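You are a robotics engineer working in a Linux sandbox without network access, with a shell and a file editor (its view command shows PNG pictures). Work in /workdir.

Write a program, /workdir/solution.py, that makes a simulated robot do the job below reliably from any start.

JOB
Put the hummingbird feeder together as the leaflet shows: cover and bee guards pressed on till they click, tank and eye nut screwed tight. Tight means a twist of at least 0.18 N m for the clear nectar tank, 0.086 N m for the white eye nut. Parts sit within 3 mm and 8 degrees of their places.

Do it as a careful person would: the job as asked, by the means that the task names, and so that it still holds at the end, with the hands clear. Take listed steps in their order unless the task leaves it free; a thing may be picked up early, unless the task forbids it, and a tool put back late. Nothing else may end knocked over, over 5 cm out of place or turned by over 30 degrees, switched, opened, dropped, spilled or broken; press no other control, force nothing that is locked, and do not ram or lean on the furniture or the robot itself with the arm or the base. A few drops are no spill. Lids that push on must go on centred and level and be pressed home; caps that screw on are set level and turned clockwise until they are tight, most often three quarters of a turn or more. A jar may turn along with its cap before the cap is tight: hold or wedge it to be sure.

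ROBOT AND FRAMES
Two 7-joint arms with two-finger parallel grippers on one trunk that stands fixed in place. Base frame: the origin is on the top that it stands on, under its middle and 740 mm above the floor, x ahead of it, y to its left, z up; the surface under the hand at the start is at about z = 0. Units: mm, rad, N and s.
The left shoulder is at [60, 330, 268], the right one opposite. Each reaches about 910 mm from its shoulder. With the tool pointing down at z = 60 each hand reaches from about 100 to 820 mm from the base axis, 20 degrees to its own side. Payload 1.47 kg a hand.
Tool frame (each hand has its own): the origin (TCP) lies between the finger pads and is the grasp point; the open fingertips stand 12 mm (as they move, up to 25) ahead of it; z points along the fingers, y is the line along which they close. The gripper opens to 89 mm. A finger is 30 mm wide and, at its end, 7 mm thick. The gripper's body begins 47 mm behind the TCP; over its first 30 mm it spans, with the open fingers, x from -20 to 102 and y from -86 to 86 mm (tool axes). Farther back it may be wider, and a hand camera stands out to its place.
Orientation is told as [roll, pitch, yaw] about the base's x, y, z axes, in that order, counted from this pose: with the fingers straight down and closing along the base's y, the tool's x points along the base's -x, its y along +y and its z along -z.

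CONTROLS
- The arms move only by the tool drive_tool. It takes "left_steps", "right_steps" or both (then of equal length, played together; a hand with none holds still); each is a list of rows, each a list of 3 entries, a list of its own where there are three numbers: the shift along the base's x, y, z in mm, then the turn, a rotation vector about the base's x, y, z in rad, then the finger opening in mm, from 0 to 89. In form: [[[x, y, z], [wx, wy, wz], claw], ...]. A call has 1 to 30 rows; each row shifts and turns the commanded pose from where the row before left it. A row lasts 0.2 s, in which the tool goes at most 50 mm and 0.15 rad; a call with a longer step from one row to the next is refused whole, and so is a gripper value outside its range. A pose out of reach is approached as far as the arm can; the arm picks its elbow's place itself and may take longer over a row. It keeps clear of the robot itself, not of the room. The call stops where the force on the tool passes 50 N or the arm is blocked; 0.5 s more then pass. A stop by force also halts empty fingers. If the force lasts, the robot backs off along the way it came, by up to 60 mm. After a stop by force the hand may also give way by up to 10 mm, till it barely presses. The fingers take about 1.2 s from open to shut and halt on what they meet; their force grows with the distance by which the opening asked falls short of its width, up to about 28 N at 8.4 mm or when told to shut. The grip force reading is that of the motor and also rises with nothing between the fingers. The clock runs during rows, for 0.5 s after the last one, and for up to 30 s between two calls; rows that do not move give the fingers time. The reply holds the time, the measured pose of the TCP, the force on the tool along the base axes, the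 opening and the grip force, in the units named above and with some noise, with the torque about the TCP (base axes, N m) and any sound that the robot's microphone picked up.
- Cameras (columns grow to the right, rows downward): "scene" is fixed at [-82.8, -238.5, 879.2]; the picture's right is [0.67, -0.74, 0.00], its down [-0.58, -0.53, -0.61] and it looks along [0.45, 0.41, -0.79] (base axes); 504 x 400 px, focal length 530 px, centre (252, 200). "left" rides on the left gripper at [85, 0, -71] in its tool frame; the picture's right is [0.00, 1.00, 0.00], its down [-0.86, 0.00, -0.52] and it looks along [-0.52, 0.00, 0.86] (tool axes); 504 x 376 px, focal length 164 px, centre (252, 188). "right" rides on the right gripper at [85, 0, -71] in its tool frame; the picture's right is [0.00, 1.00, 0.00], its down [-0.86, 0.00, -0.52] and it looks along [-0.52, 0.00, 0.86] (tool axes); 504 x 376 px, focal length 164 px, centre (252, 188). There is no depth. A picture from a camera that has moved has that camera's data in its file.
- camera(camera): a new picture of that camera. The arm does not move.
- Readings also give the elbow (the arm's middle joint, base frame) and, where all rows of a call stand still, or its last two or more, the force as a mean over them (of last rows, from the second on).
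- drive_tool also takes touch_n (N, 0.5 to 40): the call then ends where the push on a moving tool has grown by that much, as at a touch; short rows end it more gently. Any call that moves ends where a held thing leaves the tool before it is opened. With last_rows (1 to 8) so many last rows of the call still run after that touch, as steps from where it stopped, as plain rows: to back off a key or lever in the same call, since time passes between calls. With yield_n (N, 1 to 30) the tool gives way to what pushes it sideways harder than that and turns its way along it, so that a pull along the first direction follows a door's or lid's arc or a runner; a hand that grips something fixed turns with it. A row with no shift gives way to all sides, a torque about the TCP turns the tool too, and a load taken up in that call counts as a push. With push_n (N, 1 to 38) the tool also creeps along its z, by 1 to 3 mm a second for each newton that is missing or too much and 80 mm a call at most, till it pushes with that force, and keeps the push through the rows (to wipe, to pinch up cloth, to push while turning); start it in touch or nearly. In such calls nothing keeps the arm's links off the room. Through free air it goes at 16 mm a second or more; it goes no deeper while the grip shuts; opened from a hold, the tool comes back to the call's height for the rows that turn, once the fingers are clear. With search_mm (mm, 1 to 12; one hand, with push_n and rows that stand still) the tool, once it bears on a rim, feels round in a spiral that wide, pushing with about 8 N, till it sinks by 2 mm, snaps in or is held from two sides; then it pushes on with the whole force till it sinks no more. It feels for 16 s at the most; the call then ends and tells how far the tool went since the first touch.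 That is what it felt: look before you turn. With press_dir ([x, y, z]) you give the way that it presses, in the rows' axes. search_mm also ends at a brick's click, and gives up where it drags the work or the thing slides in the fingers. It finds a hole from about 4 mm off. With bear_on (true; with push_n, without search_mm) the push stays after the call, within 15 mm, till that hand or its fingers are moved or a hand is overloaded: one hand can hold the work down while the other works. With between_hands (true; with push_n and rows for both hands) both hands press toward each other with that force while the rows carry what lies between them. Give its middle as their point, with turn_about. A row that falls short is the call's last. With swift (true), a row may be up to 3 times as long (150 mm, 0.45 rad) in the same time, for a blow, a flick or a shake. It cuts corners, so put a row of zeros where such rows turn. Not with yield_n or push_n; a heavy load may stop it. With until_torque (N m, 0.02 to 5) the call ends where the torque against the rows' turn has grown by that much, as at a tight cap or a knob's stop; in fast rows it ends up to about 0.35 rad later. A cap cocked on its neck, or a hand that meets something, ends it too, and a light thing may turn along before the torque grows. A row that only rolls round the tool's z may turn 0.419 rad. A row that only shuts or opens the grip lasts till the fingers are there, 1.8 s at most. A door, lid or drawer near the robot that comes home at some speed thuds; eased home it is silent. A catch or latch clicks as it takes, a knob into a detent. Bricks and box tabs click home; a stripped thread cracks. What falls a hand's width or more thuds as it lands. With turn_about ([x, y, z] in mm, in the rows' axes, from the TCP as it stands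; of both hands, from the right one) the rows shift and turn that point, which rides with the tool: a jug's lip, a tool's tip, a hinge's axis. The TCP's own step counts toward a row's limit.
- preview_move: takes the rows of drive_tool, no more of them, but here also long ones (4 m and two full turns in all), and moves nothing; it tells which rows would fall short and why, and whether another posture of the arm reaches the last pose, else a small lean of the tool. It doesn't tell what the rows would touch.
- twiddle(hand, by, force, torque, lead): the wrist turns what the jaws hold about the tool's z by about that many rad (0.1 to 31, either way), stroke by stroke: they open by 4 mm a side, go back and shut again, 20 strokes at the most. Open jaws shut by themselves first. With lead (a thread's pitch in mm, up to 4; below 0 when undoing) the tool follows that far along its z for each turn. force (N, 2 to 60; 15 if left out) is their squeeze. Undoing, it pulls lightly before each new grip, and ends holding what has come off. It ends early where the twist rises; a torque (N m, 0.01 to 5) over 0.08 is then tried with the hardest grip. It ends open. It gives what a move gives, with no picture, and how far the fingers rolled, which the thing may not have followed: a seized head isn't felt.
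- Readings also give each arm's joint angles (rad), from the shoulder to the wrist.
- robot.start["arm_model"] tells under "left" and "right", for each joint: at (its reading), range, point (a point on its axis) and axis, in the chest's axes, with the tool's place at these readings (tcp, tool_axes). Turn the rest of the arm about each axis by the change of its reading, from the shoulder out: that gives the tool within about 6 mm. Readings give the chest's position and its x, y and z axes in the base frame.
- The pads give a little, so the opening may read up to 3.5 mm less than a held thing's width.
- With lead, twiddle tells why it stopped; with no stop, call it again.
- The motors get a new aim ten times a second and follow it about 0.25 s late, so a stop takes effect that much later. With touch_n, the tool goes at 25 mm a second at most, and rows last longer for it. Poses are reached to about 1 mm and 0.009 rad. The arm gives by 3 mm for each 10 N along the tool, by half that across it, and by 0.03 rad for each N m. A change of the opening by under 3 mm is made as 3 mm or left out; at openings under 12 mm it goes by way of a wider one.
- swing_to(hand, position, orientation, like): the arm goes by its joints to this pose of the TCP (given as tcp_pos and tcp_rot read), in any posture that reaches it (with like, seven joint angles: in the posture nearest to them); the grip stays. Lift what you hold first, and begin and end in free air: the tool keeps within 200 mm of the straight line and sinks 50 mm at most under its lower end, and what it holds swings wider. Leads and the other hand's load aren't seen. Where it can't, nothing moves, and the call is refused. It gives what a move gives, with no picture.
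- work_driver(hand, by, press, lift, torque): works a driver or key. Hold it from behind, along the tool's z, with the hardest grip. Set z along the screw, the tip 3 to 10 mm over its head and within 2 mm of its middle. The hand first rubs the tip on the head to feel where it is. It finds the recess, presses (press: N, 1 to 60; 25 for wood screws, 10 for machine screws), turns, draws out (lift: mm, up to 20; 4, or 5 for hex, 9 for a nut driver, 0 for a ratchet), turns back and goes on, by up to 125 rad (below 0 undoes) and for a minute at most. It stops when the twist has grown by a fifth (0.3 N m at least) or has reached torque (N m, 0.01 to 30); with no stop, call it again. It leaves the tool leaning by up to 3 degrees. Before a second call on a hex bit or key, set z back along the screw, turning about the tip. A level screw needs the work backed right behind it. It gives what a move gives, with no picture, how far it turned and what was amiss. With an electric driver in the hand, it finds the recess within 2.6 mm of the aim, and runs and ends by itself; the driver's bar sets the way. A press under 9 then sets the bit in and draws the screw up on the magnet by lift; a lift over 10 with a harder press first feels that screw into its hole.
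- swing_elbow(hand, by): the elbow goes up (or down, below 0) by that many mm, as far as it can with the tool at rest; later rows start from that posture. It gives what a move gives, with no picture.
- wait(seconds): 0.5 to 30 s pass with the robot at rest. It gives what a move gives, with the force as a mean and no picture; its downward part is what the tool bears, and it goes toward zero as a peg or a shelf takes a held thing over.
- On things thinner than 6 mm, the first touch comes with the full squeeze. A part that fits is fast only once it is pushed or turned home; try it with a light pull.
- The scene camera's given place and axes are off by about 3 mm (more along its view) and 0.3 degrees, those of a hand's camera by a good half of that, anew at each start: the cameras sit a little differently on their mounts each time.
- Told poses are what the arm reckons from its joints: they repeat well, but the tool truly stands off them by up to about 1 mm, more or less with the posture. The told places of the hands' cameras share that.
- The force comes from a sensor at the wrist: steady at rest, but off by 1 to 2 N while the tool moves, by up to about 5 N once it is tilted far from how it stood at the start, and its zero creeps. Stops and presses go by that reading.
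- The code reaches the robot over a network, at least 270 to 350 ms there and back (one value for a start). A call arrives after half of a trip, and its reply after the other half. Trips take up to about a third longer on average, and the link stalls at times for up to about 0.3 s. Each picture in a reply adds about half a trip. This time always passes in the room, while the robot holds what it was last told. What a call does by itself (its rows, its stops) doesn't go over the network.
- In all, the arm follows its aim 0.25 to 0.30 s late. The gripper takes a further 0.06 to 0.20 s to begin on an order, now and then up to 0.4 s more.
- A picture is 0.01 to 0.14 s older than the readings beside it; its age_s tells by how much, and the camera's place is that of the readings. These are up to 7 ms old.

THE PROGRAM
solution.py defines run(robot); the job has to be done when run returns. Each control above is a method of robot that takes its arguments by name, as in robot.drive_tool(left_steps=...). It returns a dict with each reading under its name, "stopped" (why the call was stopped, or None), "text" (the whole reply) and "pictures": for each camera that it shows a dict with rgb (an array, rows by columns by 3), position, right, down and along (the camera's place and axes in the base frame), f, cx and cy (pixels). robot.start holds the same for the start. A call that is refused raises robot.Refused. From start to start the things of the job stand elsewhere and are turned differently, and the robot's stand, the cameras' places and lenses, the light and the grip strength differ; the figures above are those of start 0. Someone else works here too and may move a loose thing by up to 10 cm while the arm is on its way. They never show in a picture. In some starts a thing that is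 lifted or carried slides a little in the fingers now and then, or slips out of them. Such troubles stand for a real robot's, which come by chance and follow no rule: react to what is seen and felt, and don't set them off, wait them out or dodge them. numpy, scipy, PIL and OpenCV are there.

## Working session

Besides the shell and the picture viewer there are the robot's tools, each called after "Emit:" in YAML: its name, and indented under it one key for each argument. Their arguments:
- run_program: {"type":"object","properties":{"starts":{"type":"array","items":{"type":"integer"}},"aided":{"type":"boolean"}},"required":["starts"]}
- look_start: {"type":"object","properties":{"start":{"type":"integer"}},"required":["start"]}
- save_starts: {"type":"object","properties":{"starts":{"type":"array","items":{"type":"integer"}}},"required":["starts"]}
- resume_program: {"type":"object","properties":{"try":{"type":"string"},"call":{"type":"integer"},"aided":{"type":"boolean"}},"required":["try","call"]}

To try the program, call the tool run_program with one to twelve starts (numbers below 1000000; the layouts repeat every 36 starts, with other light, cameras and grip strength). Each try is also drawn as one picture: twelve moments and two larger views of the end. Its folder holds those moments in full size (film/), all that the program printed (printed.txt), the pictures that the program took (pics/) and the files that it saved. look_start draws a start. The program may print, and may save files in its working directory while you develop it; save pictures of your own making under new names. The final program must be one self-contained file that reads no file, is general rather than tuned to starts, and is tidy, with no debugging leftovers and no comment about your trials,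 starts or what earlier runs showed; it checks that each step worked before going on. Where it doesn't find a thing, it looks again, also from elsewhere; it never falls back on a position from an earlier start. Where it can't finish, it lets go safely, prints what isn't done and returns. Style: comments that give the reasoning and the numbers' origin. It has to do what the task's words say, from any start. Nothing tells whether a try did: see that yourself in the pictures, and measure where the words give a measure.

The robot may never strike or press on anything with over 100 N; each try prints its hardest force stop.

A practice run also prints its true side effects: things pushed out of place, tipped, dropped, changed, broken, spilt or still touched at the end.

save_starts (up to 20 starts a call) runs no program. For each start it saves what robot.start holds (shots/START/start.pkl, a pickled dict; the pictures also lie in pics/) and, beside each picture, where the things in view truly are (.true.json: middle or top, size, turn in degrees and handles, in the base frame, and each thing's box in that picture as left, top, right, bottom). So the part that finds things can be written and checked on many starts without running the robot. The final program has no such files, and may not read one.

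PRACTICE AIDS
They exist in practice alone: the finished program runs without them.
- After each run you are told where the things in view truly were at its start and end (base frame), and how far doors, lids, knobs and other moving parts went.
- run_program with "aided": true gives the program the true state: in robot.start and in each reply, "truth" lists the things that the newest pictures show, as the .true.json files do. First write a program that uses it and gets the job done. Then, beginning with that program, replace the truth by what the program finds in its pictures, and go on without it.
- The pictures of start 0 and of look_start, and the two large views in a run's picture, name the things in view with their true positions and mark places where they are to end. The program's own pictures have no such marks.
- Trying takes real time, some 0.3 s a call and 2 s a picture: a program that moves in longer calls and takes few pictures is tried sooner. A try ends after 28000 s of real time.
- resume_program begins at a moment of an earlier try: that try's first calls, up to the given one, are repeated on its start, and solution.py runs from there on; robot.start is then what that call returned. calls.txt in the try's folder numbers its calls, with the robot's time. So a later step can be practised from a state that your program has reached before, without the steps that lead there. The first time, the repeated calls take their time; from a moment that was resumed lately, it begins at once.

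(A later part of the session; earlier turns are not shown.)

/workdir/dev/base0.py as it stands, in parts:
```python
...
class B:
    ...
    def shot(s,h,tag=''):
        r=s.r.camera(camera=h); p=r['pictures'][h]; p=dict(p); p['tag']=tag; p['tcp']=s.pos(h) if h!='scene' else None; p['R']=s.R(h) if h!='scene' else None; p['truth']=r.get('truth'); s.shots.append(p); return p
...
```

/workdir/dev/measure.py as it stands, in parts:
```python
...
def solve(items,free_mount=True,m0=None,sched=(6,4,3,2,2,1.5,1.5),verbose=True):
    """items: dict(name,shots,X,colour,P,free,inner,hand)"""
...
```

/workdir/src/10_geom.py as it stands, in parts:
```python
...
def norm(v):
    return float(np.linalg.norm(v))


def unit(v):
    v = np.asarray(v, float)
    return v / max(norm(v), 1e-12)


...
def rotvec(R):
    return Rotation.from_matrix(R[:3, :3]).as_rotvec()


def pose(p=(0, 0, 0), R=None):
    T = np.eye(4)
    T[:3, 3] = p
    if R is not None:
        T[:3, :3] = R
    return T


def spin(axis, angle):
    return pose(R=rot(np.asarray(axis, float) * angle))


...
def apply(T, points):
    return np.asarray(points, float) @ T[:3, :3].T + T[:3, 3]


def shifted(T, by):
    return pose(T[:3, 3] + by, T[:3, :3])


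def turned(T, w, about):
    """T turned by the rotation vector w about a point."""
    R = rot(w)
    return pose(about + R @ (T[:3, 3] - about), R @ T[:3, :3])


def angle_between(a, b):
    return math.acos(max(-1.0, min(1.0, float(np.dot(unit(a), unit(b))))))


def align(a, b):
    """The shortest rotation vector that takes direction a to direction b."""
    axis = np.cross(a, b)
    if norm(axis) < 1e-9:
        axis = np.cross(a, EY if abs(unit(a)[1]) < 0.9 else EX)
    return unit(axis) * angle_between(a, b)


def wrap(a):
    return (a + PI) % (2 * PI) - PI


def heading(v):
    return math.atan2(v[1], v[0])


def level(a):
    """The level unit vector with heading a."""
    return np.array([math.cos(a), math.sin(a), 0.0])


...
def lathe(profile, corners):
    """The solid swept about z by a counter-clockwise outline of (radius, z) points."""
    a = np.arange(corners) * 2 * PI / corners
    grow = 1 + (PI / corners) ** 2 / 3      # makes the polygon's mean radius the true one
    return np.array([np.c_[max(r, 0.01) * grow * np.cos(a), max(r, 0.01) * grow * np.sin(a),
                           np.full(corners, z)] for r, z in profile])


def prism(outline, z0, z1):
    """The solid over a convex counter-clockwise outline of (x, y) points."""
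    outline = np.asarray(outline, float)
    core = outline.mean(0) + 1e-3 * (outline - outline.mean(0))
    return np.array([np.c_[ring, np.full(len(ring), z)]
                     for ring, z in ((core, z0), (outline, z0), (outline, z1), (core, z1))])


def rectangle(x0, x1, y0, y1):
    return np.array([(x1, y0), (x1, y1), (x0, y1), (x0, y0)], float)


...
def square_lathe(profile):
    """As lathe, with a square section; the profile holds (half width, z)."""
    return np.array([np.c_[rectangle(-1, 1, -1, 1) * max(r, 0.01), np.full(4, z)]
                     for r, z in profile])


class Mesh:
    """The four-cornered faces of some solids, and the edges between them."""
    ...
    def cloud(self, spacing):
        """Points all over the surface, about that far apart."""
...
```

```bash
cd /workdir; cat > src/20_parts.py <<'E'


# ======================================================================================
# The parts. Their dimensions come from fitting these shapes to close-up pictures.
# A part's z axis points up as it sits in the finished feeder.
# ======================================================================================

class Kind:
    """One kind of thing: its shape, how it can lie and where it can be gripped.

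    fold: the order of its symmetry about z (0: round). lies: for each way it can lie, roughly
    the direction in it that then points down; the first is the usual one. grips: (middle,
    closing axis, width). creases: whether its inner edges are crisp enough to be measured.
    """

    def __init__(self, name, colour, solids, fold, weight_at, lies, grips=(), count=1,
                 creases=True):
        self.name, self.colour, self.fold, self.count = name, colour, fold, count
        self.solids, self.mesh, self.creases = solids, Mesh(solids), creases
        self.weight_at = np.array(weight_at, float)
        corners = self.mesh.corners
        self.hull = corners[ConvexHull(corners).vertices]
        self.middle = (corners.min(0) + corners.max(0)) / 2
        if fold != 1:
            self.middle[:2] = 0
        self.radius = float(np.linalg.norm(corners - self.middle, axis=1).max())
        self.cell = self.radius / (12 if self.radius < 40 else 22)      # of its outline templates
        self.fine = self.mesh.cloud(0.7 * self.cell)
        self.cloud = self.mesh.cloud(max(2.0, self.radius / 22))        # for collision checks
        self.lies = [self.settle(d) for d in lies]
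        self.grips = [(np.array(c, float), unit(a), w) for c, a, w in grips]

    def settle(self, d):
        """Set down with direction d lowest, it topples till its weight can sink no further."""
        d, step = unit(d), 0.04
        arms = self.hull - self.weight_at
        ring = np.arange(36) * PI / 18
        while step > 1e-3:
            u = unit(np.cross(d, EY if abs(d[1]) < 0.9 else EX))
            near = d * math.cos(step) + math.sin(step) * (np.outer(np.cos(ring), u)
                                                          + np.outer(np.sin(ring), np.cross(d, u)))
            heights = (arms @ near.T).max(0)
            if heights.min() < (arms @ d).max() - 1e-3:
                d = near[heights.argmin()]
            else:
                step /= 2
        return d

    def lying(self, d, yaw, xy):
        """Its pose on the table with direction d pointing down and its middle over xy."""
        R = rot(EZ * yaw) @ rot(align(d, -EZ))
        return pose(np.r_[np.asarray(xy)[:2] - (R @ self.middle)[:2], (self.hull @ d).max()], R)

    def spins(self, steps):
        """The turns about its own z that leave it looking the same."""
        n = self.fold or steps
        return [spin(EZ, 2 * PI * k / n) for k in range(n)]

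    def lie_of(self, X):
        """The index of the way of lying nearest to pose X, and the angle to it."""
        d = -X[2, :3]
        if self.fold == 0:
            errors = [abs(angle_between(d, EZ) - angle_between(e, EZ)) for e in self.lies]
        else:
            errors = [min(angle_between(d, S[:3, :3] @ e) for S in self.spins(1))
                      for e in self.lies]
        return int(np.argmin(errors)), min(errors)


def across(z, width, steps=12):
    """Grips across a round part at height z."""
    return [((0, 0, z), level(PI * k / steps), width) for k in range(steps)]


def fourfold(*solids):
    return [apply(spin(EZ, k * PI / 2), s) for k in range(4) for s in solids]


def holed(outer, inner, z0, z1):
    return np.array([np.c_[ring, np.full(len(ring), z)]
                     for ring, z in ((inner, z0), (outer, z0), (outer, z1), (inner, z1))])


def petal():
    a = np.arange(12) * PI / 6
    return prism(np.c_[11.8 + 5.4 * np.cos(a), 6.1 * np.sin(a)], 7.8, 10.4)


def holder_block():
    ring = np.array([level(PI / 4 + k * PI / 8)[:2] for k in range(16)])
    return holed(34 * ring / np.abs(ring).max(1)[:, None], 17 * ring, 0, 22)


DECK, COLLAR_TOP, TUBE_TOP = 11.7, 30.0, 31.0       # heights on the cover
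TUBE_AT, SOCKET_AT = 46.0, 75.0                     # radii on the cover
COVER_SEAT = 16.0                                   # the cover's height once it has clicked
TANK_TOP, STEM_TOP = 122.0, 170.0                   # heights on the tank, from its mouth
UPRIGHT, UPTURNED, ON_SIDE = (0, 0, -1), (0, 0, 1), (1, 0, 0)

BASIN = Kind("basin", "red",
             [lathe([(0, 0), (59, 0), (61.4, 24), (59.2, 24), (56.8, 2.5), (0, 2.5)], 48)],
             0, (0, 0, 7), [UPRIGHT],
             [(60 * level(k * PI / 8) + 17 * EZ, level(k * PI / 8), 4.0) for k in range(16)])
COVER = Kind("cover", "red",
             [lathe([(0, 0), (65.6, 0), (65.6, DECK), (21, DECK), (21, COLLAR_TOP),
                     (17.1, COLLAR_TOP), (17.1, DECK), (0, DECK)], 48)]
             + fourfold(holed(rectangle(62, 83, -8, 8),
                              rectangle(SOCKET_AT - 3.6, SOCKET_AT + 3.6, -3.6, 3.6), 0, DECK + 0.1),
                        lathe([(0, 9), (4.2, 9), (4.2, 28.5), (1.7, TUBE_TOP), (0, TUBE_TOP)], 12)
                        + TUBE_AT * EX),
             4, (0, 0, 11), [UPRIGHT], across(22, 42, 8))
# The cover clicked onto the basin, in the cover's frame.
BOWL = Kind("covered basin", "red", COVER.solids + [BASIN.solids[0] - COVER_SEAT * EZ],
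            4, (0, 0, 0), [UPRIGHT], across(22, 42, 8))
PERCH = Kind("perch", "green",
             [box(-6.3, 6.3, -6.3, 6.3, 0, 13.6),
              square_lathe([(0, -11.6), (2.4, -11.6), (3.2, -10.8), (3.2, 1), (0, 1)]),
              box(5, 33, -2.45, 2.45, 0.3, 4.2),
              apply(pose((33, 0, 2.4), rot(EX * PI / 2)),
                    lathe([(0, -20), (2.6, -20), (2.6, 20), (0, 20)], 12))],
             1, (8.4, 0, 4),
             [(0.36, 0, -0.93), (0.3, 0, 0.95), (-0.4, 0.92, 0), (-0.4, -0.92, 0),
              (-0.33, 0.88, -0.36), (-0.33, -0.88, -0.36)],
             [((0, 0, 7), EY, 13.0), ((0, 0, 10), EX, 13.0)], count=4, creases=False)
# Five petals: one pad bears on a petal's tip, the other on the two petals opposite.
FLOWER = Kind("flower", "white",
              [lathe([(4.7, 0), (8.1, 0), (8.1, 11.2), (4.7, 11.2)], 20)]
              + [apply(spin(EZ, k * 2 * PI / 5), petal()) for k in range(5)],
              5, (0, 0, 7.3), [UPRIGHT, UPTURNED],
              [(level(k * 2 * PI / 5) + 9 * EZ, level(k * 2 * PI / 5), 32.4) for k in range(5)],
              count=4)
GUARD = Kind("bee guard", "yellow",
             [lathe([(0, 0), (7.9, 0), (7.9, 10.7), (6.3, 10.8), (5.3, 13.5), (1.5, 15.6),
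                     (0, 15.6)], 20)],
             0, (0, 0, 6), [UPRIGHT, ON_SIDE], across(6, 16), count=4, creases=False)
TANK = Kind("tank", "white",
            [lathe([(0, 0), (15.8, 0), (15.8, 21.6), (26.8, 35.5), (26.8, 110), (25.2, 116),
                    (20.8, 120.4), (14.8, TANK_TOP), (4, TANK_TOP), (4, STEM_TOP - 1.5),
                    (2.5, STEM_TOP), (0, STEM_TOP)], 32)],
            0, (0, 0, 70), [ON_SIDE, UPRIGHT], across(75, 54) + across(104, 54), creases=False)
HAT = Kind("rain hat", "red",
           [lathe([(4.1, 14), (12, 14), (59, 0), (61.8, 0), (61.8, 2), (12, 17.1), (12, 30),
                   (4.1, 30)], 48)],
           0, (0, 0, 10), [UPRIGHT], across(24, 24))
MOAT = Kind("ant moat", "green",
            [lathe([(4.25, 0), (20, 0), (23, 20), (21.2, 20), (18.5, 2.5), (8, 2.5), (8, 22),
                    (4.25, 22)], 32)],
            0, (0, 0, 8), [UPRIGHT, (0.1, 0, 1), ON_SIDE], across(17, 46))
NUT = Kind("eye nut", "white",
           [lathe([(3.9, 0), (11, 0), (11, 13.3), (9, 15.9), (0, 15.9), (0, 10), (3.9, 10)], 24),
            apply(pose((0, 0, 28), rot(EX * PI / 2)),
                  lathe([(7, -4), (14.4, -4), (14.4, 4), (7, 4)], 24))],
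           2, (0, 0, 17), [(0, 0.97, 0.23), UPRIGHT],
           [((0, 0, 32), EY, 8.0), ((0, 0, 28), EX, 29.0), ((0, 0, 7), EX, 22.0)])
PARTS = [BASIN, COVER, PERCH, FLOWER, GUARD, TANK, HAT, MOAT, NUT]

# The wooden holders and the leaflet are only in the way.
BLOCK = Kind("wooden block", "wood", [holder_block()], 4, (0, 0, 10), [UPRIGHT])
BAR = Kind("wooden bar", "wood", [box(-135, 135, -20, 20, 0, 18)], 2, (0, 0, 9), [UPRIGHT])
# An A3 sheet leaning back by 30 degrees; x points from its foot to its back.
LEAFLET_FACE = pose((0, 0, 4), rot(EY * 30 * DEG))
LEAFLET = Kind("leaflet", "paper", [apply(LEAFLET_FACE, box(0, 3, -210, 210, 0, 298))],
               1, (75, 0, 130), [], creases=False)


class Thing:
    """One thing on the table. fitted: it has been built into the feeder."""

    def __init__(self, kind, X):
        self.kind, self.X, self.fitted = kind, X, False

    @property
    def middle(self):
        return apply(self.X, self.kind.middle)
E
cat > src/30_robot.py <<'E'


# ======================================================================================
# The shapes of the hand and the arm
# ======================================================================================

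HANDS = ("left", "right")


def other(hand):
    return HANDS[1 - HANDS.index(hand)]


def tip_z(opening):
    """How far the fingertips stand ahead of the TCP: each swings on a 55 mm parallel link."""
    return 12 + math.sqrt(55 ** 2 - (35.5 - (89 - opening) / 2) ** 2) - 42


# Boxes (x0, x1, y0, y1, z0, z1) measured with the other hand's camera. In the tool frame: the
# palm, the body, the wrist, the cable box, the camera and its stalk.
HAND_BOXES = np.array([(-27, 31, -51, 51, -80, -47), (-37, 37, -51, 51, -150, -80),
                       (-42, 42, -42, 42, -290, -150), (-60, -30, -18, 18, -122, -78),
                       (72, 108, -15, 15, -98, -62), (30, 80, -8, 8, -128, -82)], float)
# From a pad's face and tip: the tip, the pad and the two parts of the linkage.
FINGER_BOXES = np.array([(-15, 15, 0, 7, -10, 0), (-15, 15, 0, 13, -44, -10),
                         (-15, 15, 0, 28, -56, -40), (-9, 9, 0, 51, -100, -52)], float)


def finger_boxes(opening, shut_to=None):
    """The boxes of both fingers; with shut_to, all that they sweep while they shut that far."""
    inner = opening if shut_to is None else shut_to
    tips = [tip_z(o) for o in np.linspace(inner, opening, 4)]
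    one = FINGER_BOXES + (0, 0, inner / 2, opening / 2, min(tips), max(tips))
    return np.r_[one, one[:, [0, 1, 3, 2, 4, 5]] * (1, 1, -1, -1, 1, 1)]


def hand_boxes(opening, shut_to=None):
    return np.r_[finger_boxes(opening, shut_to), HAND_BOXES]


def box_corners(boxes):
    return np.concatenate([boxes[:, c] for c in itertools.product((0, 1), (2, 3), (4, 5))])


def box_gaps(boxes, points):
    """For each box, its distance from the nearest of the points (below 0: one is inside)."""
    if not len(points):
        return np.full(len(boxes), np.inf)
    p = points.astype(np.float32)[None]
    d = np.maximum(boxes[:, None, 0::2].astype(np.float32) - p,
                   p - boxes[:, None, 1::2].astype(np.float32))
    return (np.sqrt((np.maximum(d, 0) ** 2).sum(2)) + np.minimum(d.max(2), 0)).min(1)


def segment_distances(a, b, points):
    t = np.clip((points - a) @ (b - a) / max(float((b - a) @ (b - a)), 1e-9), 0, 1)
    return np.linalg.norm(points - a - t[:, None] * (b - a), axis=1)


def about_y(a):
    c, s, o = np.cos(a), np.sin(a), np.zeros_like(a)
    return np.stack([c, o, s, o, o + 1, o, -s, o, c], -1).reshape(np.shape(a) + (3, 3))


def about_z(a):
    c, s, o = np.cos(a), np.sin(a), np.zeros_like(a)
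    return np.stack([c, -s, o, s, c, o, o, o, o + 1], -1).reshape(np.shape(a) + (3, 3))


class Arm:
    """The kinematics of one arm. With all joints at 0 it points straight up; joints 1, 3, 5
    and 7 then turn about z and the others about y. The links are those of arm_model."""

    UPPER = np.array([52.5, 0, 293.0])      # shoulder to elbow
    FORE = np.array([-77.5, 0, 342.5])      # elbow to wrist
    HAND = np.array([-76.0, 0, 246.8])      # wrist to TCP

    def __init__(self, start, hand):
        model = start["arm_model"][hand]
        self.shoulder = np.array(start["chest position"]) + model["point"][0]
        self.limits = np.array(model["range"])
        mirror = np.sign(model["axis"][0][2])       # the left arm's joints count the other way
        self.signs = np.array([mirror, 1, mirror, 1, mirror, 1, mirror])
        self.side = np.sign(self.shoulder[1])

    def frames(self, q):
        """The elbow, the wrist and the tool's pose at the joint readings q."""
        q = np.asarray(q, float) * self.signs
        R3 = about_z(q[0]) @ about_y(q[1]) @ about_z(q[2])
        R4 = R3 @ about_y(q[3])
        R6 = R4 @ about_z(q[4]) @ about_y(q[5])
        elbow = self.shoulder + R3 @ self.UPPER
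        wrist = elbow + R4 @ self.FORE
        return elbow, wrist, pose(wrist + R6 @ self.HAND, R6 @ about_z(q[6] + PI))

    def column(self):
        """The fixed foot and column as capsules (end, end, radius)."""
        foot = self.shoulder * (1, 1, 0)
        return [(foot - 30 * EZ, foot - 29 * EZ, 75.0), (foot, self.shoulder, 52.0)]

    def capsules(self, q):
        """The moving links as capsules, from the shoulder to the hand's body."""
        elbow, wrist, T = self.frames(q)
        axis = level(q[0] * self.signs[0] + PI / 2)
        flange = apply(T, (0, 0, -self.HAND[2]))
        return [(self.shoulder - 55 * axis, self.shoulder + 55 * axis, 58.0),
                (self.shoulder, elbow, 75.0), (elbow, wrist, 70.0), (wrist, flange, 58.0),
                (flange, apply(T, (0, 0, -80)), 50.0)]

    def postures(self, T):
        """All postures that reach T, the last joint taken in steps of 3 degrees.

        That joint fixes the wrist's place, its distance fixes the elbow's bend, and the forearm
        must be square to the sixth axis. Gives joint readings, elbows and wrists."""
        q7 = np.tile(np.arange(self.limits[6, 0], self.limits[6, 1], 3 * DEG), 2)
        branch = np.repeat([1.0, -1.0], len(q7) // 2)
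        R6 = T[:3, :3] @ about_z(-q7 - PI)
        wrist = T[:3, 3] - R6 @ self.HAND
        d = wrist - self.shoulder
        span = np.linalg.norm(d, axis=1)
        d /= span[:, None]
        a, b = norm(self.UPPER), norm(self.FORE)
        bend = (span ** 2 - a * a - b * b) / (2 * a * b)
        q4 = (math.atan2(*self.UPPER[::2]) - math.atan2(*self.FORE[::2])
              + np.arccos(np.clip(bend, -1, 1)))
        in_plane = self.UPPER + about_y(q4) @ self.FORE
        lean = np.arctan2(in_plane[:, 0], in_plane[:, 2])
        y6 = R6[:, :, 1]
        along = (d * y6).sum(1)
        e1 = y6 - along[:, None] * d
        size = np.maximum(np.linalg.norm(e1, axis=1), 1e-9)
        e1 /= size[:, None]
        k = -along / size / np.tan(q4 - lean)
        ok = (np.abs(bend) < 1) & (np.abs(k) < 1)
        u = k[:, None] * e1 + (branch * np.sqrt(np.maximum(1 - k * k, 0)))[:, None] * np.cross(d, e1)
        y3, z3 = np.cross(d, u), np.cos(lean)[:, None] * d - np.sin(lean)[:, None] * u
        y3, z3, R6, q4, q7, wrist = (x[ok] for x in (y3, z3, R6, q4, q7, wrist))
        R3 = np.stack([np.cross(y3, z3), y3, z3], 2)
        rest = np.swapaxes(R3 @ about_y(q4), 1, 2) @ R6
        q = np.stack([np.arctan2(z3[:, 1], z3[:, 0]), np.arccos(np.clip(z3[:, 2], -1, 1)),
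                      np.arctan2(R3[:, 2, 1], -R3[:, 2, 0]), q4,
                      np.arctan2(-rest[:, 0, 1], rest[:, 1, 1]),
                      np.arctan2(-rest[:, 2, 0], rest[:, 2, 2]), q7], 1)
        twin = q * (1, -1, 1, 1, 1, 1, 1) + (PI, 0, PI, 0, 0, 0, 0)      # the shoulder's other way
        q = np.r_[q, twin]
        q[:, [0, 2]] = wrap(q[:, [0, 2]])
        q *= self.signs
        ok = ((q > self.limits[:, 0] + 0.01) & (q < self.limits[:, 1] - 0.01)).all(1)
        elbow = self.shoulder + R3 @ self.UPPER
        return q[ok], np.r_[elbow, elbow][ok], np.r_[wrist, wrist][ok]


# The stand of the overhead camera between the arms, as capsules.
MAST = [(np.array([-5.0, 0, 0]), np.array([-25.0, 0, 90]), 55.0),
        (np.array([-60.0, 0, 100]), np.array([-110.0, 0, 750]), 35.0)]
E
cat > src/40_vision.py <<'E'


# ======================================================================================
# Seeing. Things are found by their colour and outline and then measured by fitting their
# model's edges to the pictures.
# ======================================================================================

# For each colour, a mix of red, green and blue that is high on it and low on all else nearby.
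CONTRAST = {"red": (1, -1, 0), "green": (-1, 1, 0), "yellow": (0, 1, -1), "white": (0, 0, 1),
            "wood": (1, 0, -1), "paper": (1, 0, -1)}
GRID = 4        # px: what hides the table is worked out on a grid this coarse


def ramp(x, zero_at, one_at):
    return np.clip((x - zero_at) / (one_at - zero_at), 0, 1)


def sample(image, uv, mode=cv2.INTER_LINEAR):
    """The image at the pixel positions uv (rows, columns, 2); 0 outside it."""
    uv = np.clip(uv, -1e4, 1e4).astype(np.float32)
    return cv2.remap(image, uv[..., 0], uv[..., 1], mode)


class Picture:
    """A picture with the place of its camera. mount: the error of a hand camera's seat (shift
    and turn, tool axes), shared by all its pictures so that a calibration reaches them all."""

    def __init__(self, shot, robot_shapes, tool=None, opening=89.0, mount=None):
        self.rgb = np.asarray(shot["rgb"], np.float32)
        self.size = np.array(self.rgb.shape[1::-1])
        self.f, self.centre = shot["f"], np.array([shot["cx"], shot["cy"]]) - 0.5
        axes = np.array([shot["right"], shot["down"], shot["along"]], float).T
        self.told = pose(shot["position"], Rotation.from_matrix(axes).as_matrix())
        self.tool, self.mount, self.robot_shapes = tool, mount, robot_shapes
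        self.own = []       # the hand in front of its own camera
        if tool is not None:
            boxes = np.r_[finger_boxes(opening), HAND_BOXES[:3]]
            self.own = [(Mesh([box(*b) for b in boxes]), tool)]
        self.cache = {}
        self.place()

    def place(self):
        self.eye, self.axes = self.told[:3, 3], self.told[:3, :3]
        if self.tool is not None:
            R = self.tool[:3, :3]
            self.eye, self.axes = self.eye + R @ self.mount[:3], rot(R @ self.mount[3:]) @ self.axes

    def project(self, points):
        q = (points - self.eye) @ self.axes
        return q[..., :2] / np.maximum(q[..., 2:], 1e-3) * self.f + self.centre

    def rays(self, uv):
        flat = (np.asarray(uv, float) - self.centre) / self.f
        return np.concatenate([flat, np.ones_like(flat[..., :1])], -1) @ self.axes.T

    def on_plane(self, uv, z):
        rays = self.rays(uv)
        return self.eye + rays * (z - self.eye[2]) / np.minimum(rays[..., 2:], -1e-6)

    def contains(self, uv, border=3):
        return ((uv > border) & (uv < self.size - 1 - border)).all(-1)

    def depth(self, mesh, X, rays):
        return mesh.depth(apply(inv(X), self.eye), rays @ X[:3, :3])

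    def kept(self, key, make):
        if key not in self.cache:
            self.cache[key] = make()
        return self.cache[key]

    def contrast(self, colour):
        mix = CONTRAST.get(colour, (1 / 3, 1 / 3, 1 / 3))
        return self.kept(("contrast", colour), lambda: self.rgb @ np.array(mix, np.float32))

    def open_view(self, leaflet=None):
        """1 where the picture looks down past the robot (and the leaflet), else 0."""
        def make():
            u, v = np.meshgrid(*(np.arange(GRID / 2, n, GRID) for n in self.size))
            rays = self.rays(np.stack([u, v], -1)).reshape(-1, 3)
            rays /= np.linalg.norm(rays, axis=1)[:, None]
            hidden = rays[:, 2] > -0.2
            for mesh, X in self.own + ([] if leaflet is None else [(LEAFLET.mesh, leaflet)]):
                hidden |= np.isfinite(self.depth(mesh, X, rays))
            for a, b, radius in self.robot_shapes:
                for ball in np.linspace(a, b, 2 + int(norm(b - a) / 35)) - self.eye:
                    if norm(ball) > radius + 15:
                        hidden |= rays @ ball > math.sqrt(ball @ ball - radius ** 2)
            hidden = cv2.dilate(hidden.reshape(u.shape).astype(np.uint8), np.ones((3, 3), np.uint8))
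            return 1 - cv2.resize(hidden, tuple(map(int, self.size)),
                                  interpolation=cv2.INTER_NEAREST).astype(np.float32)
        return self.kept(("open", None if leaflet is None else leaflet.tobytes()), make)

    def tones(self):
        """log(red / green), log(green / blue) and log(blue), each less that of the grey table,
        which takes out the camera's exposure and colour cast."""
        def make():
            rgb = cv2.GaussianBlur(self.rgb, (0, 0), 0.6) + 6
            some = rgb[::3, ::3][self.open_view()[::3, ::3] > 0]
            grey = some[(some.min(1) > 0.8 * some.max(1)) & (some.max(1) < 200)]
            table = np.median(grey, 0) if len(grey) > 200 else np.full(3, 100, np.float32)
            r, g, b = cv2.split(np.log(rgb / table))
            return r - g, g - b, b
        return self.kept("tones", make)

    def share(self, colour):
        """How far each pixel has that colour, 0 to 1. The bounds lie between the tones
        measured on the things and those of the table."""
        def make():
            a, b, light = self.tones()
            if colour == "red":
                return ramp(a, 0.5, 0.85) * ramp(b, 0.65, 0.45)
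            if colour == "green":
                return ramp(a, -0.12, -0.26) * ramp(b, 0.0, 0.12)
            if colour == "yellow":
                return ramp(b, 0.35, 0.65) * ramp(a, 0.7, 0.5) * ramp(a, -0.12, 0.0)
            if colour == "white":
                return ramp(light, 0.22, 0.45) * ramp(np.abs(a), 0.25, 0.15) * ramp(b, 0.3, 0.2)
            if colour == "wood":
                return ramp(a + b, 0.2, 0.35) * ramp(a, 0.6, 0.45) * ramp(a, -0.02, 0.03) * ramp(b, 0.08, 0.15)
            if colour == "paper":
                return ramp(a + b, 0.1, 0.18) * ramp(a, 0.5, 0.35) * ramp(b, 0.45, 0.35) * ramp(a, 0.0, 0.04)
            return ramp(np.abs(a), 0.16, 0.1) * ramp(np.abs(b), 0.18, 0.12) * ramp(light, 0.5, 0.35)
        return self.kept(("share", colour), make)

    def silhouette(self, things, grow):
        """1 where the things' outlines, grown by so many px, cover the picture."""
        mask = np.zeros(self.rgb.shape[:2], np.uint8)
        for thing in things:
            for solid in thing.kind.solids:
                points = apply(thing.X, solid.reshape(-1, 3))
                if ((points - self.eye) @ self.axes[:, 2]).min() > 5:
                    uv = np.clip(self.project(points), -3000, 3000).round().astype(np.int32)
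                    cv2.fillConvexPoly(mask, cv2.convexHull(uv), 1)
        return cv2.dilate(mask, np.ones((2 * grow + 1,) * 2, np.uint8)).astype(np.float32)


def model_edges(kind, X, picture, hiders, creases):
    """Points on the edges that the picture should show: places, pixels, outward normals in the
    picture, and which of them lie on the thing's outline."""
    mesh = kind.mesh
    front = (mesh.normals * (mesh.quads[:, 0] - apply(inv(X), picture.eye))).sum(1) < 0
    first, second = front[mesh.sides].T
    chosen = np.nonzero((first != second) | (first & second & mesh.sharp & creases))[0]
    ends = apply(X, mesh.ends[chosen])
    uv = picture.project(ends)
    seen = picture.contains(uv, -200).all(1)
    chosen, ends, along = chosen[seen], ends[seen], (uv[:, 1] - uv[:, 0])[seen]
    if not len(chosen):
        return np.zeros((0, 3)), np.zeros((0, 2)), np.zeros((0, 2)), np.zeros(0, bool)
    length = np.linalg.norm(along, axis=1) + 1e-9
    run = np.cumsum(length)
    at = np.arange(0.5, run[-1], max(1.5, run[-1] / 600))
    k = np.searchsorted(run, at)
    t = ((run[k] - at) / length[k])[:, None]
    points = ends[k, 0] * t + ends[k, 1] * (1 - t)
    normals = along[k, ::-1] * (-1, 1) / (length[k] * np.where(first[chosen[k]], 1, -1))[:, None]
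    uv, rays = picture.project(points), points - picture.eye
    keep = picture.contains(uv)
    limit = 1 - 0.4 / np.linalg.norm(rays, axis=1)
    for other_mesh, Y in [(mesh, X)] + picture.own + hiders:
        keep[keep] = picture.depth(other_mesh, Y, rays[keep]) > limit[keep]
    points, uv, normals = points[keep], uv[keep], normals[keep]
    outline = np.isinf(picture.depth(mesh, X, picture.rays(uv + 1.2 * normals)))
    keep = outline | creases
    return points[keep], uv[keep], normals[keep], outline[keep]


def picture_edges(picture, colour, uv, normals, outline, reach):
    """How far along each normal the nearest strong edge lies (px), and how much it counts.

    On the outline the thing's colour must fall off outward; inside, any step in brightness does."""
    steps = np.arange(-reach - 0.75, reach + 0.8, 0.25)
    line = uv[:, None] + normals[:, None] * steps[None, :, None]
    tint, light = (sample(picture.contrast(c), line, cv2.INTER_CUBIC) for c in (colour, None))
    fall = np.where(outline[:, None], tint[:, :-6] - tint[:, 6:],
                    np.abs(light[:, :-6] - light[:, 6:]))
    steps = steps[3:-3]
    peak = np.zeros(fall.shape, bool)
    peak[:, 1:-1] = (fall[:, 1:-1] >= fall[:, :-2]) & (fall[:, 1:-1] > fall[:, 2:])
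    nearness = np.exp(-0.5 * (steps / np.where(outline, reach, 1.2)[:, None]) ** 2)
    j = np.clip(np.argmax(fall * peak * nearness, 1), 1, len(steps) - 2)
    row = np.arange(len(j))
    y0, y1, y2 = fall[row, j - 1], fall[row, j] * peak[row, j], fall[row, j + 1]
    offset = steps[j] + 0.25 * np.clip(0.5 * (y0 - y2) / np.minimum(y0 - 2 * y1 + y2, -1e-6), -1, 1)
    usual = max(float(np.median(y1[outline])) if outline.any() else 0.0, 10.0)
    return offset, np.where(outline, ramp(y1, max(3.0, 0.15 * usual), usual), ramp(y1, 8, 30))


MOUNT_SPREAD = np.array([2, 2, 2, 0.004, 0.004, 0.004])     # of a hand camera's seat, as told


def fit(kind, X, pictures, spread=(20, 20, 20, 0.5, 0.5, 0.5), reaches=(5, 3, 2, 1.5), axes=None,
        others=(), mount=None):
    """Moves pose X till the model's edges lie on the pictures' edges (Gauss-Newton).

    spread: how far the middle and the turn may be expected to differ from X, along the given
    axes (else the base's). reaches: px searched in each round. With a mount, the camera's seat
    is fitted too. Gives the pose and the share of the outline that was found where expected."""
    start, bias, found = X, 0.0, 0.0
    frame = np.kron(np.eye(2), np.eye(3) if axes is None else axes)
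    prior = frame @ np.diag(1 / np.square(np.asarray(spread, float))) @ frame.T
    middle = apply(X, kind.middle)
    hiders = [(t.kind.mesh, t.X) for t in others
              if norm(t.middle - middle) < t.kind.radius + kind.radius + 40]
    for reach in reaches:
        terms = []
        for picture in pictures:
            points, uv, normals, outline = model_edges(kind, X, picture, hiders,
                                                       kind.creases and reach <= 2)
            if outline.sum() >= 8:
                offset, weight = picture_edges(picture, kind.colour, uv, normals, outline, reach)
                terms.append((picture, apply(inv(X), points), uv + normals * offset[:, None],
                              normals, outline, weight))
        if not terms:
            return X, 0.0
        for _ in range(3):
            # The unknowns: the pose (6), how much blur swells the outline (1), the mount (6).
            middle = apply(X, kind.middle)
            H, g = np.zeros((13, 13)), np.zeros(13)
            H[:6, :6], H[6, 6], H[7:, 7:] = prior, 1 / 0.15 ** 2, np.diag(MOUNT_SPREAD ** -2.0)
            g[:6] = prior @ np.r_[middle - apply(start, kind.middle),
                                  rotvec(X[:3, :3] @ start[:3, :3].T)]
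            g[6] = H[6, 6] * bias
            if mount is not None:
                g[7:] = H[7:, 7:] @ mount
            hits = []
            for picture, local, edge, normals, outline, weight in terms:
                points = apply(X, local)
                q = (points - picture.eye) @ picture.axes
                miss = ((picture.project(points) - edge) * normals).sum(1) + bias * outline
                slope = (np.c_[normals, -(normals * q[:, :2]).sum(1) / q[:, 2]]
                         * picture.f / q[:, 2:]) @ picture.axes.T
                J = np.c_[slope, np.cross(points - middle, slope), outline, np.zeros((len(q), 6))]
                if mount is not None:
                    R = picture.tool[:3, :3]
                    J[:, 7:] = -np.c_[slope @ R, np.cross(points - picture.eye, slope) @ R]
                # Neighbouring points err alike: a picture counts as 40 points good to 0.3 px.
                w = weight / (1 + (miss / (0.35 * reach)) ** 2) * min(1, 40 / len(q)) / 0.3 ** 2
                H += J.T @ (J * w[:, None])
                g += J.T @ (miss * w)
                hits.append(((np.abs(miss) < 1.0) & (weight > 0))[outline])
            step = -np.linalg.solve(H, g)
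            X, bias = shifted(turned(X, step[3:6], middle), step[:3]), bias + step[6]
            if mount is not None:
                mount += step[7:]
                for picture in pictures:
                    picture.place()
            found = float(np.concatenate(hits).mean())
    return X, found


def match(kind, guesses, near, reach, views):
    """Slides each guessed pose up to reach mm over the table and scores its outline against the
    pixels of its colour (overlap over union, nearby). views: (picture, mask of usable pixels).
    Gives (score, pose) at each guess's best place, the best first."""
    cell, z = kind.cell, near[2]
    slide = int(round(reach / cell))
    clouds = np.array([apply(X, kind.fine) for X in guesses])
    ring = np.ones((2 * max(2, int(round(4 / cell))) + 1,) * 2, np.uint8)
    totals = np.zeros((len(guesses), 3, 2 * slide + 1, 2 * slide + 1), np.float32)
    for picture, usable in views:
        # Both the picture and the guesses are cast from the camera onto the plane at height z.
        eye = picture.eye
        scale = (eye[2] - z) / np.maximum(eye[2] - clouds[..., 2:], 0.4 * (eye[2] - z))
        cells = np.round((eye[:2] + (clouds[..., :2] - eye[:2]) * scale - near[:2]) / cell).astype(int)
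        half = int(np.abs(cells).max()) + len(ring) // 2 + 1
        ticks = np.arange(-half - slide, half + slide + 1) * cell
        x, y = np.meshgrid(near[0] + ticks, near[1] + ticks)
        uv = picture.project(np.stack([x, y, np.full(x.shape, z)], -1))
        known = sample(usable, uv)
        colour = sample(picture.share(kind.colour), uv) * known
        for total, spots in zip(totals, cells + half):
            shape = np.zeros((2 * half + 1,) * 2, np.float32)
            shape[spots[:, 1], spots[:, 0]] = 1
            shape = cv2.blur(cv2.morphologyEx(shape, cv2.MORPH_CLOSE, np.ones((2, 2)), anchor=(0, 0)), (1, 1))
            total += np.array([cv2.matchTemplate(image, template, cv2.TM_CCORR) for image, template in
                               ((colour, shape), (known, shape),
                                (colour, cv2.dilate(shape, ring) - shape))]) / shape.sum()
    both, seen, beside = totals.transpose(1, 0, 2, 3)
    # Of an outline that is mostly hidden, the hidden part counts against it.
    scores = both / (np.maximum(seen, 0.6 * len(views)) + beside)
    out = []
    for X, score in zip(guesses, scores):
        j, i = np.unravel_index(score.argmax(), score.shape)
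        out.append((float(score[j, i]), shifted(X, np.array([i - slide, j - slide, 0]) * cell)))
    return sorted(out, key=lambda pair: -pair[0])


def guesses_for(kind, near, lies=None):
    """Its poses at that place, for each way of lying and in yaw steps that move its ends little."""
    out = []
    for d in kind.lies if lies is None else lies:
        fold = kind.fold if abs(d[2]) > 0.999 else 1
        count = math.ceil((24 if kind.radius < 40 else 60) / fold) if fold else 1
        out += [kind.lying(d, 2 * PI * k / (count * max(fold, 1)), near) for k in range(count)]
    return out


def find_leaflet(pictures):
    """The pose at which the most paper is seen on the leaflet's face, with none beside it and the
    table before it; None where there is no such pose."""
    y, s = (a.ravel() for a in np.meshgrid(np.linspace(-195, 195, 9), np.linspace(12, 286, 7)))
    face = apply(LEAFLET_FACE, np.c_[0 * y, y, s])
    s = np.linspace(20, 280, 5)
    round_it = apply(LEAFLET_FACE, np.r_[np.c_[0 * s, 0 * s - 235, s], np.c_[0 * s, 0 * s + 235, s],
                                         np.c_[0 * s, s * 1.4 - 210, 0 * s + 325]])
    before = np.c_[np.full(9, -25.0), np.linspace(-195, 195, 9), np.zeros(9)]
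    maps = []
    for p in pictures:
        paper, seen = np.maximum(p.share("paper"), 0.4 * p.share("red")), p.open_view()
        maps.append([cv2.blur(m * seen, (5, 5)) for m in
                     (paper - 0.4, -paper, 1.5 * (p.share("table") - 0.6))])

    def scores(places, yaw):
        total = 0
        for picture, three in zip(pictures, maps):
            for points, image in zip((face, round_it, before), three):
                world = places[:, None] + points @ rot(EZ * yaw).T
                total = total + sample(image, picture.project(world)).sum(1)
        return total

    def best(centre, span, step, yaws):
        x, y = (a.ravel() for a in np.meshgrid(*[np.arange(-span, span + 1, step)] * 2))
        places = centre + np.c_[x, y, 0 * x]
        table = np.array([scores(places, yaw) for yaw in yaws])
        i, j = np.unravel_index(table.argmax(), table.shape)
        return table[i, j], places[j], yaws[i]

    _, place, yaw = best(np.array([400.0, 0, 0]), 700, 35, np.arange(-PI, PI, 12 * DEG))
    _, place, yaw = best(place, 60, 10, yaw + np.arange(-15, 16, 3) * DEG)
    score, place, yaw = best(place, 12, 3, yaw + np.arange(-3, 4) * DEG)
    if score < 8:
        return None
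    return fit(LEAFLET, pose(place, rot(EZ * yaw)), pictures, (8, 8, 0.1, 1e-3, 1e-3, 0.04),
               (8, 5, 3))[0]
E
cat > dev/t1.py <<'E'
import pickle,time,sys,json
for f in ('10_geom','20_parts','30_robot','40_vision'): 
    t=time.time(); exec(open(f'/workdir/src/{f}.py').read()); print(f,round(time.time()-t,2))
np.set_printoptions(precision=2,suppress=True,linewidth=160)
for k in PARTS:
    print(k.name,len(k.mesh.quads),len(k.cloud),len(k.fine),[(d.round(2),round(angle_between(d,-EZ)/DEG),round(apply(k.lying(d,0,(0,0)),k.middle)[2],1)) for d in k.lies])
def tool(r,h): return pose(r[h+'_tcp_pos'],Rotation.from_euler('xyz',r[h+'_tcp_rot']).as_matrix()@DOWN)
for s in range(0,40):
    d=pickle.load(open(f'/workdir/shots/{s}/start.pkl','rb'))
    arms={h:Arm(d,h) for h in HANDS}; shapes=list(MAST)
    for h,a in arms.items():
        q=d[h+'_joint angles']; e,w,T=a.frames(q); shapes+=a.column()+a.capsules(q)
        if s<2:
            t=time.time(); Q,E,W=a.postures(T); dt=time.time()-t
            print(h,(T-tool(d,h))[:3].round(2).ravel(),e-d[h+'_elbow'],len(Q),np.abs(Q-q).max(1).min(),max(np.abs(a.frames(x)[2]-T).max() for x in Q),dt)
    pics=[Picture(d['pictures'][h],shapes,tool(d,h),89,np.zeros(6)) for h in HANDS]+[Picture(d['pictures']['scene'],shapes)]
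    t=time.time(); X=find_leaflet(pics)
    print(s,None if X is None else (X[:2,3].round(),round(heading(X[:3,0])/DEG,1)),round(time.time()-t,1),end=' | ')
E
python3 dev/t1.py
```

```text
10_geom 0.4
20_parts 0.36
30_robot 0.0
40_vision 0.0
basin 288 4442 9674 [(array([ 0.,  0., -1.]), 0, np.float64(12.0))]
cover 688 3062 6186 [(array([ 0.,  0., -1.]), 0, np.float64(15.5))]
perch 100 617 843 [(array([ 0.34, -0.  , -0.94]), 20, np.float64(7.6)), (array([ 0.3 , -0.  ,  0.95]), 162, np.float64(9.5)), (array([-0.35,  0.94,  0.  ]), 90, np.float64(13.3)), (array([-0.35, -0.94,  0.  ]), 90, np.float64(13.3)), (array([-0.35,  0.94, -0.  ]), 90, np.float64(13.3)), (array([-0.35, -0.94, -0.  ]), 90, np.float64(13.3))]
flower 320 620 2490 [(array([ 0.,  0., -1.]), 0, np.float64(5.6)), (array([0., 0., 1.]), 180, np.float64(5.6))]
bee guard 140 302 2278 [(array([ 0.,  0., -1.]), 0, np.float64(7.8)), (array([ 0.99, -0.15,  0.  ]), 90, np.float64(7.9))]
tank 384 1622 2994 [(array([ 1. , -0.1,  0. ]), 90, np.float64(26.8)), (array([ 0.,  0., -1.]), 0, np.float64(85.0))]
rain hat 384 3152 6600 [(array([ 0.,  0., -1.]), 0, np.float64(15.0))]
ant moat 256 2364 4420 [(array([ 0.,  0., -1.]), 0, np.float64(11.0)), (array([-0.,  0.,  1.]), 180, np.float64(11.0)), (array([ 0.98, -0.1 , -0.15]), 81, np.float64(21.4))]
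eye nut 264 1042 2156 [(array([-0.03,  0.97,  0.23]), 104, np.float64(8.9)), (array([ 0.,  0., -1.]), 0, np.float64(21.2))]
left [ 0.    0.   -0.   -0.04  0.   -0.   -0.   -0.23  0.   -0.    0.    0.12] [-0.23 -0.12  0.2 ] 198 0.0026312955878745603 5.115907697472721e-13 0.0006039142608642578
right [ 0.    0.   -0.   -0.33  0.   -0.    0.    0.1   0.    0.    0.   -0.36] [ 0.15  0.04 -0.31] 89 0.18100863227758812 6.821210263296962e-13 0.0005564689636230469
0 (array([577., 224.]), -2.0) 0.7 | left [-0.    0.    0.   -0.01  0.    0.   -0.    0.21 -0.   -0.    0.    0.41] [ 0.15  0.69 -0.58] 110 0.02175036170089606 4.547473508864641e-13 0.0005035400390625
right [-0.    0.    0.    0.03  0.    0.    0.    0.1  -0.    0.    0.   -0.11] [ 0.11 -0.12 -0.15] 216 0.013210531009005821 3.979039320256561e-13 0.00046706199645996094
1 (array([ 586., -127.]), -1.3) 0.7 | 2 (array([579., 202.]), 0.9) 0.7 | 3 (array([ 584., -118.]), 0.2) 0.5 | 4 (array([571.,  89.]), -0.6) 0.7 | 5 (array([566., 226.]), 0.6) 0.7 | 6 (array([ 578., -235.]), 4.0) 0.7 | 7 (array([577., -56.]), 1.1) 0.7 | 8 (array([469., -16.]), 2.4) 0.7 | 9 (array([577.,  59.]), -0.4) 0.7 | 10 (array([ 536., -230.]), -90.4) 0.6 | 11 (array([552., -44.]), -0.4) 0.6 | 12 (array([ 552., -379.]), -0.3) 0.7 | 13 (array([ 566., -127.]), -2.7) 0.7 | 14 (array([ 654., -131.]), 48.0) 0.5 | 15 (array([557., 104.]), -0.4) 0.7 | 16 (array([ 587., -312.]), -0.7) 0.7 | 17 (array([ 584., -302.]), -0.7) 0.7 | 18 (array([577.,  89.]), 0.3) 0.6 | 19 (array([547.,  62.]), -2.9) 0.7 | 20 (array([584.,  87.]), -2.9) 0.5 | 21 (array([553.,  55.]), 3.9) 0.7 | 22 (array([537., -92.]), -1.7) 0.7 | 23 (array([583., -18.]), -0.2) 0.5 | 24 (array([571., -28.]), -4.6) 0.7 | 25 (array([572., -57.]), -0.1) 0.7 | 26 (array([573., -50.]), 2.1) 0.7 | 27 (array([583.,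  82.]), -2.9) 0.7 | 28 (array([593., 178.]), 4.3) 0.5 | 29 (array([572., -26.]), 1.2) 0.7 | 30 (array([578., 227.]), -3.6) 0.7 | 31 (array([ 574., -249.]), -0.7) 0.7 | 32 (array([561.,  47.]), -2.6) 0.6 | 33 (array([ 580., -119.]), 2.0) 0.7 | 34 (array([556., -44.]), 2.2) 0.8 | 35 (array([577., 141.]), -1.9) 0.8 | 36 (array([581., 224.]), -2.3) 0.6 | 37 (array([ 583., -127.]), -1.3) 0.7 | 38 (array([578., 201.]), 1.2) 0.7 | 39 (array([ 583., -115.]), 0.4) 0.7 | 
```

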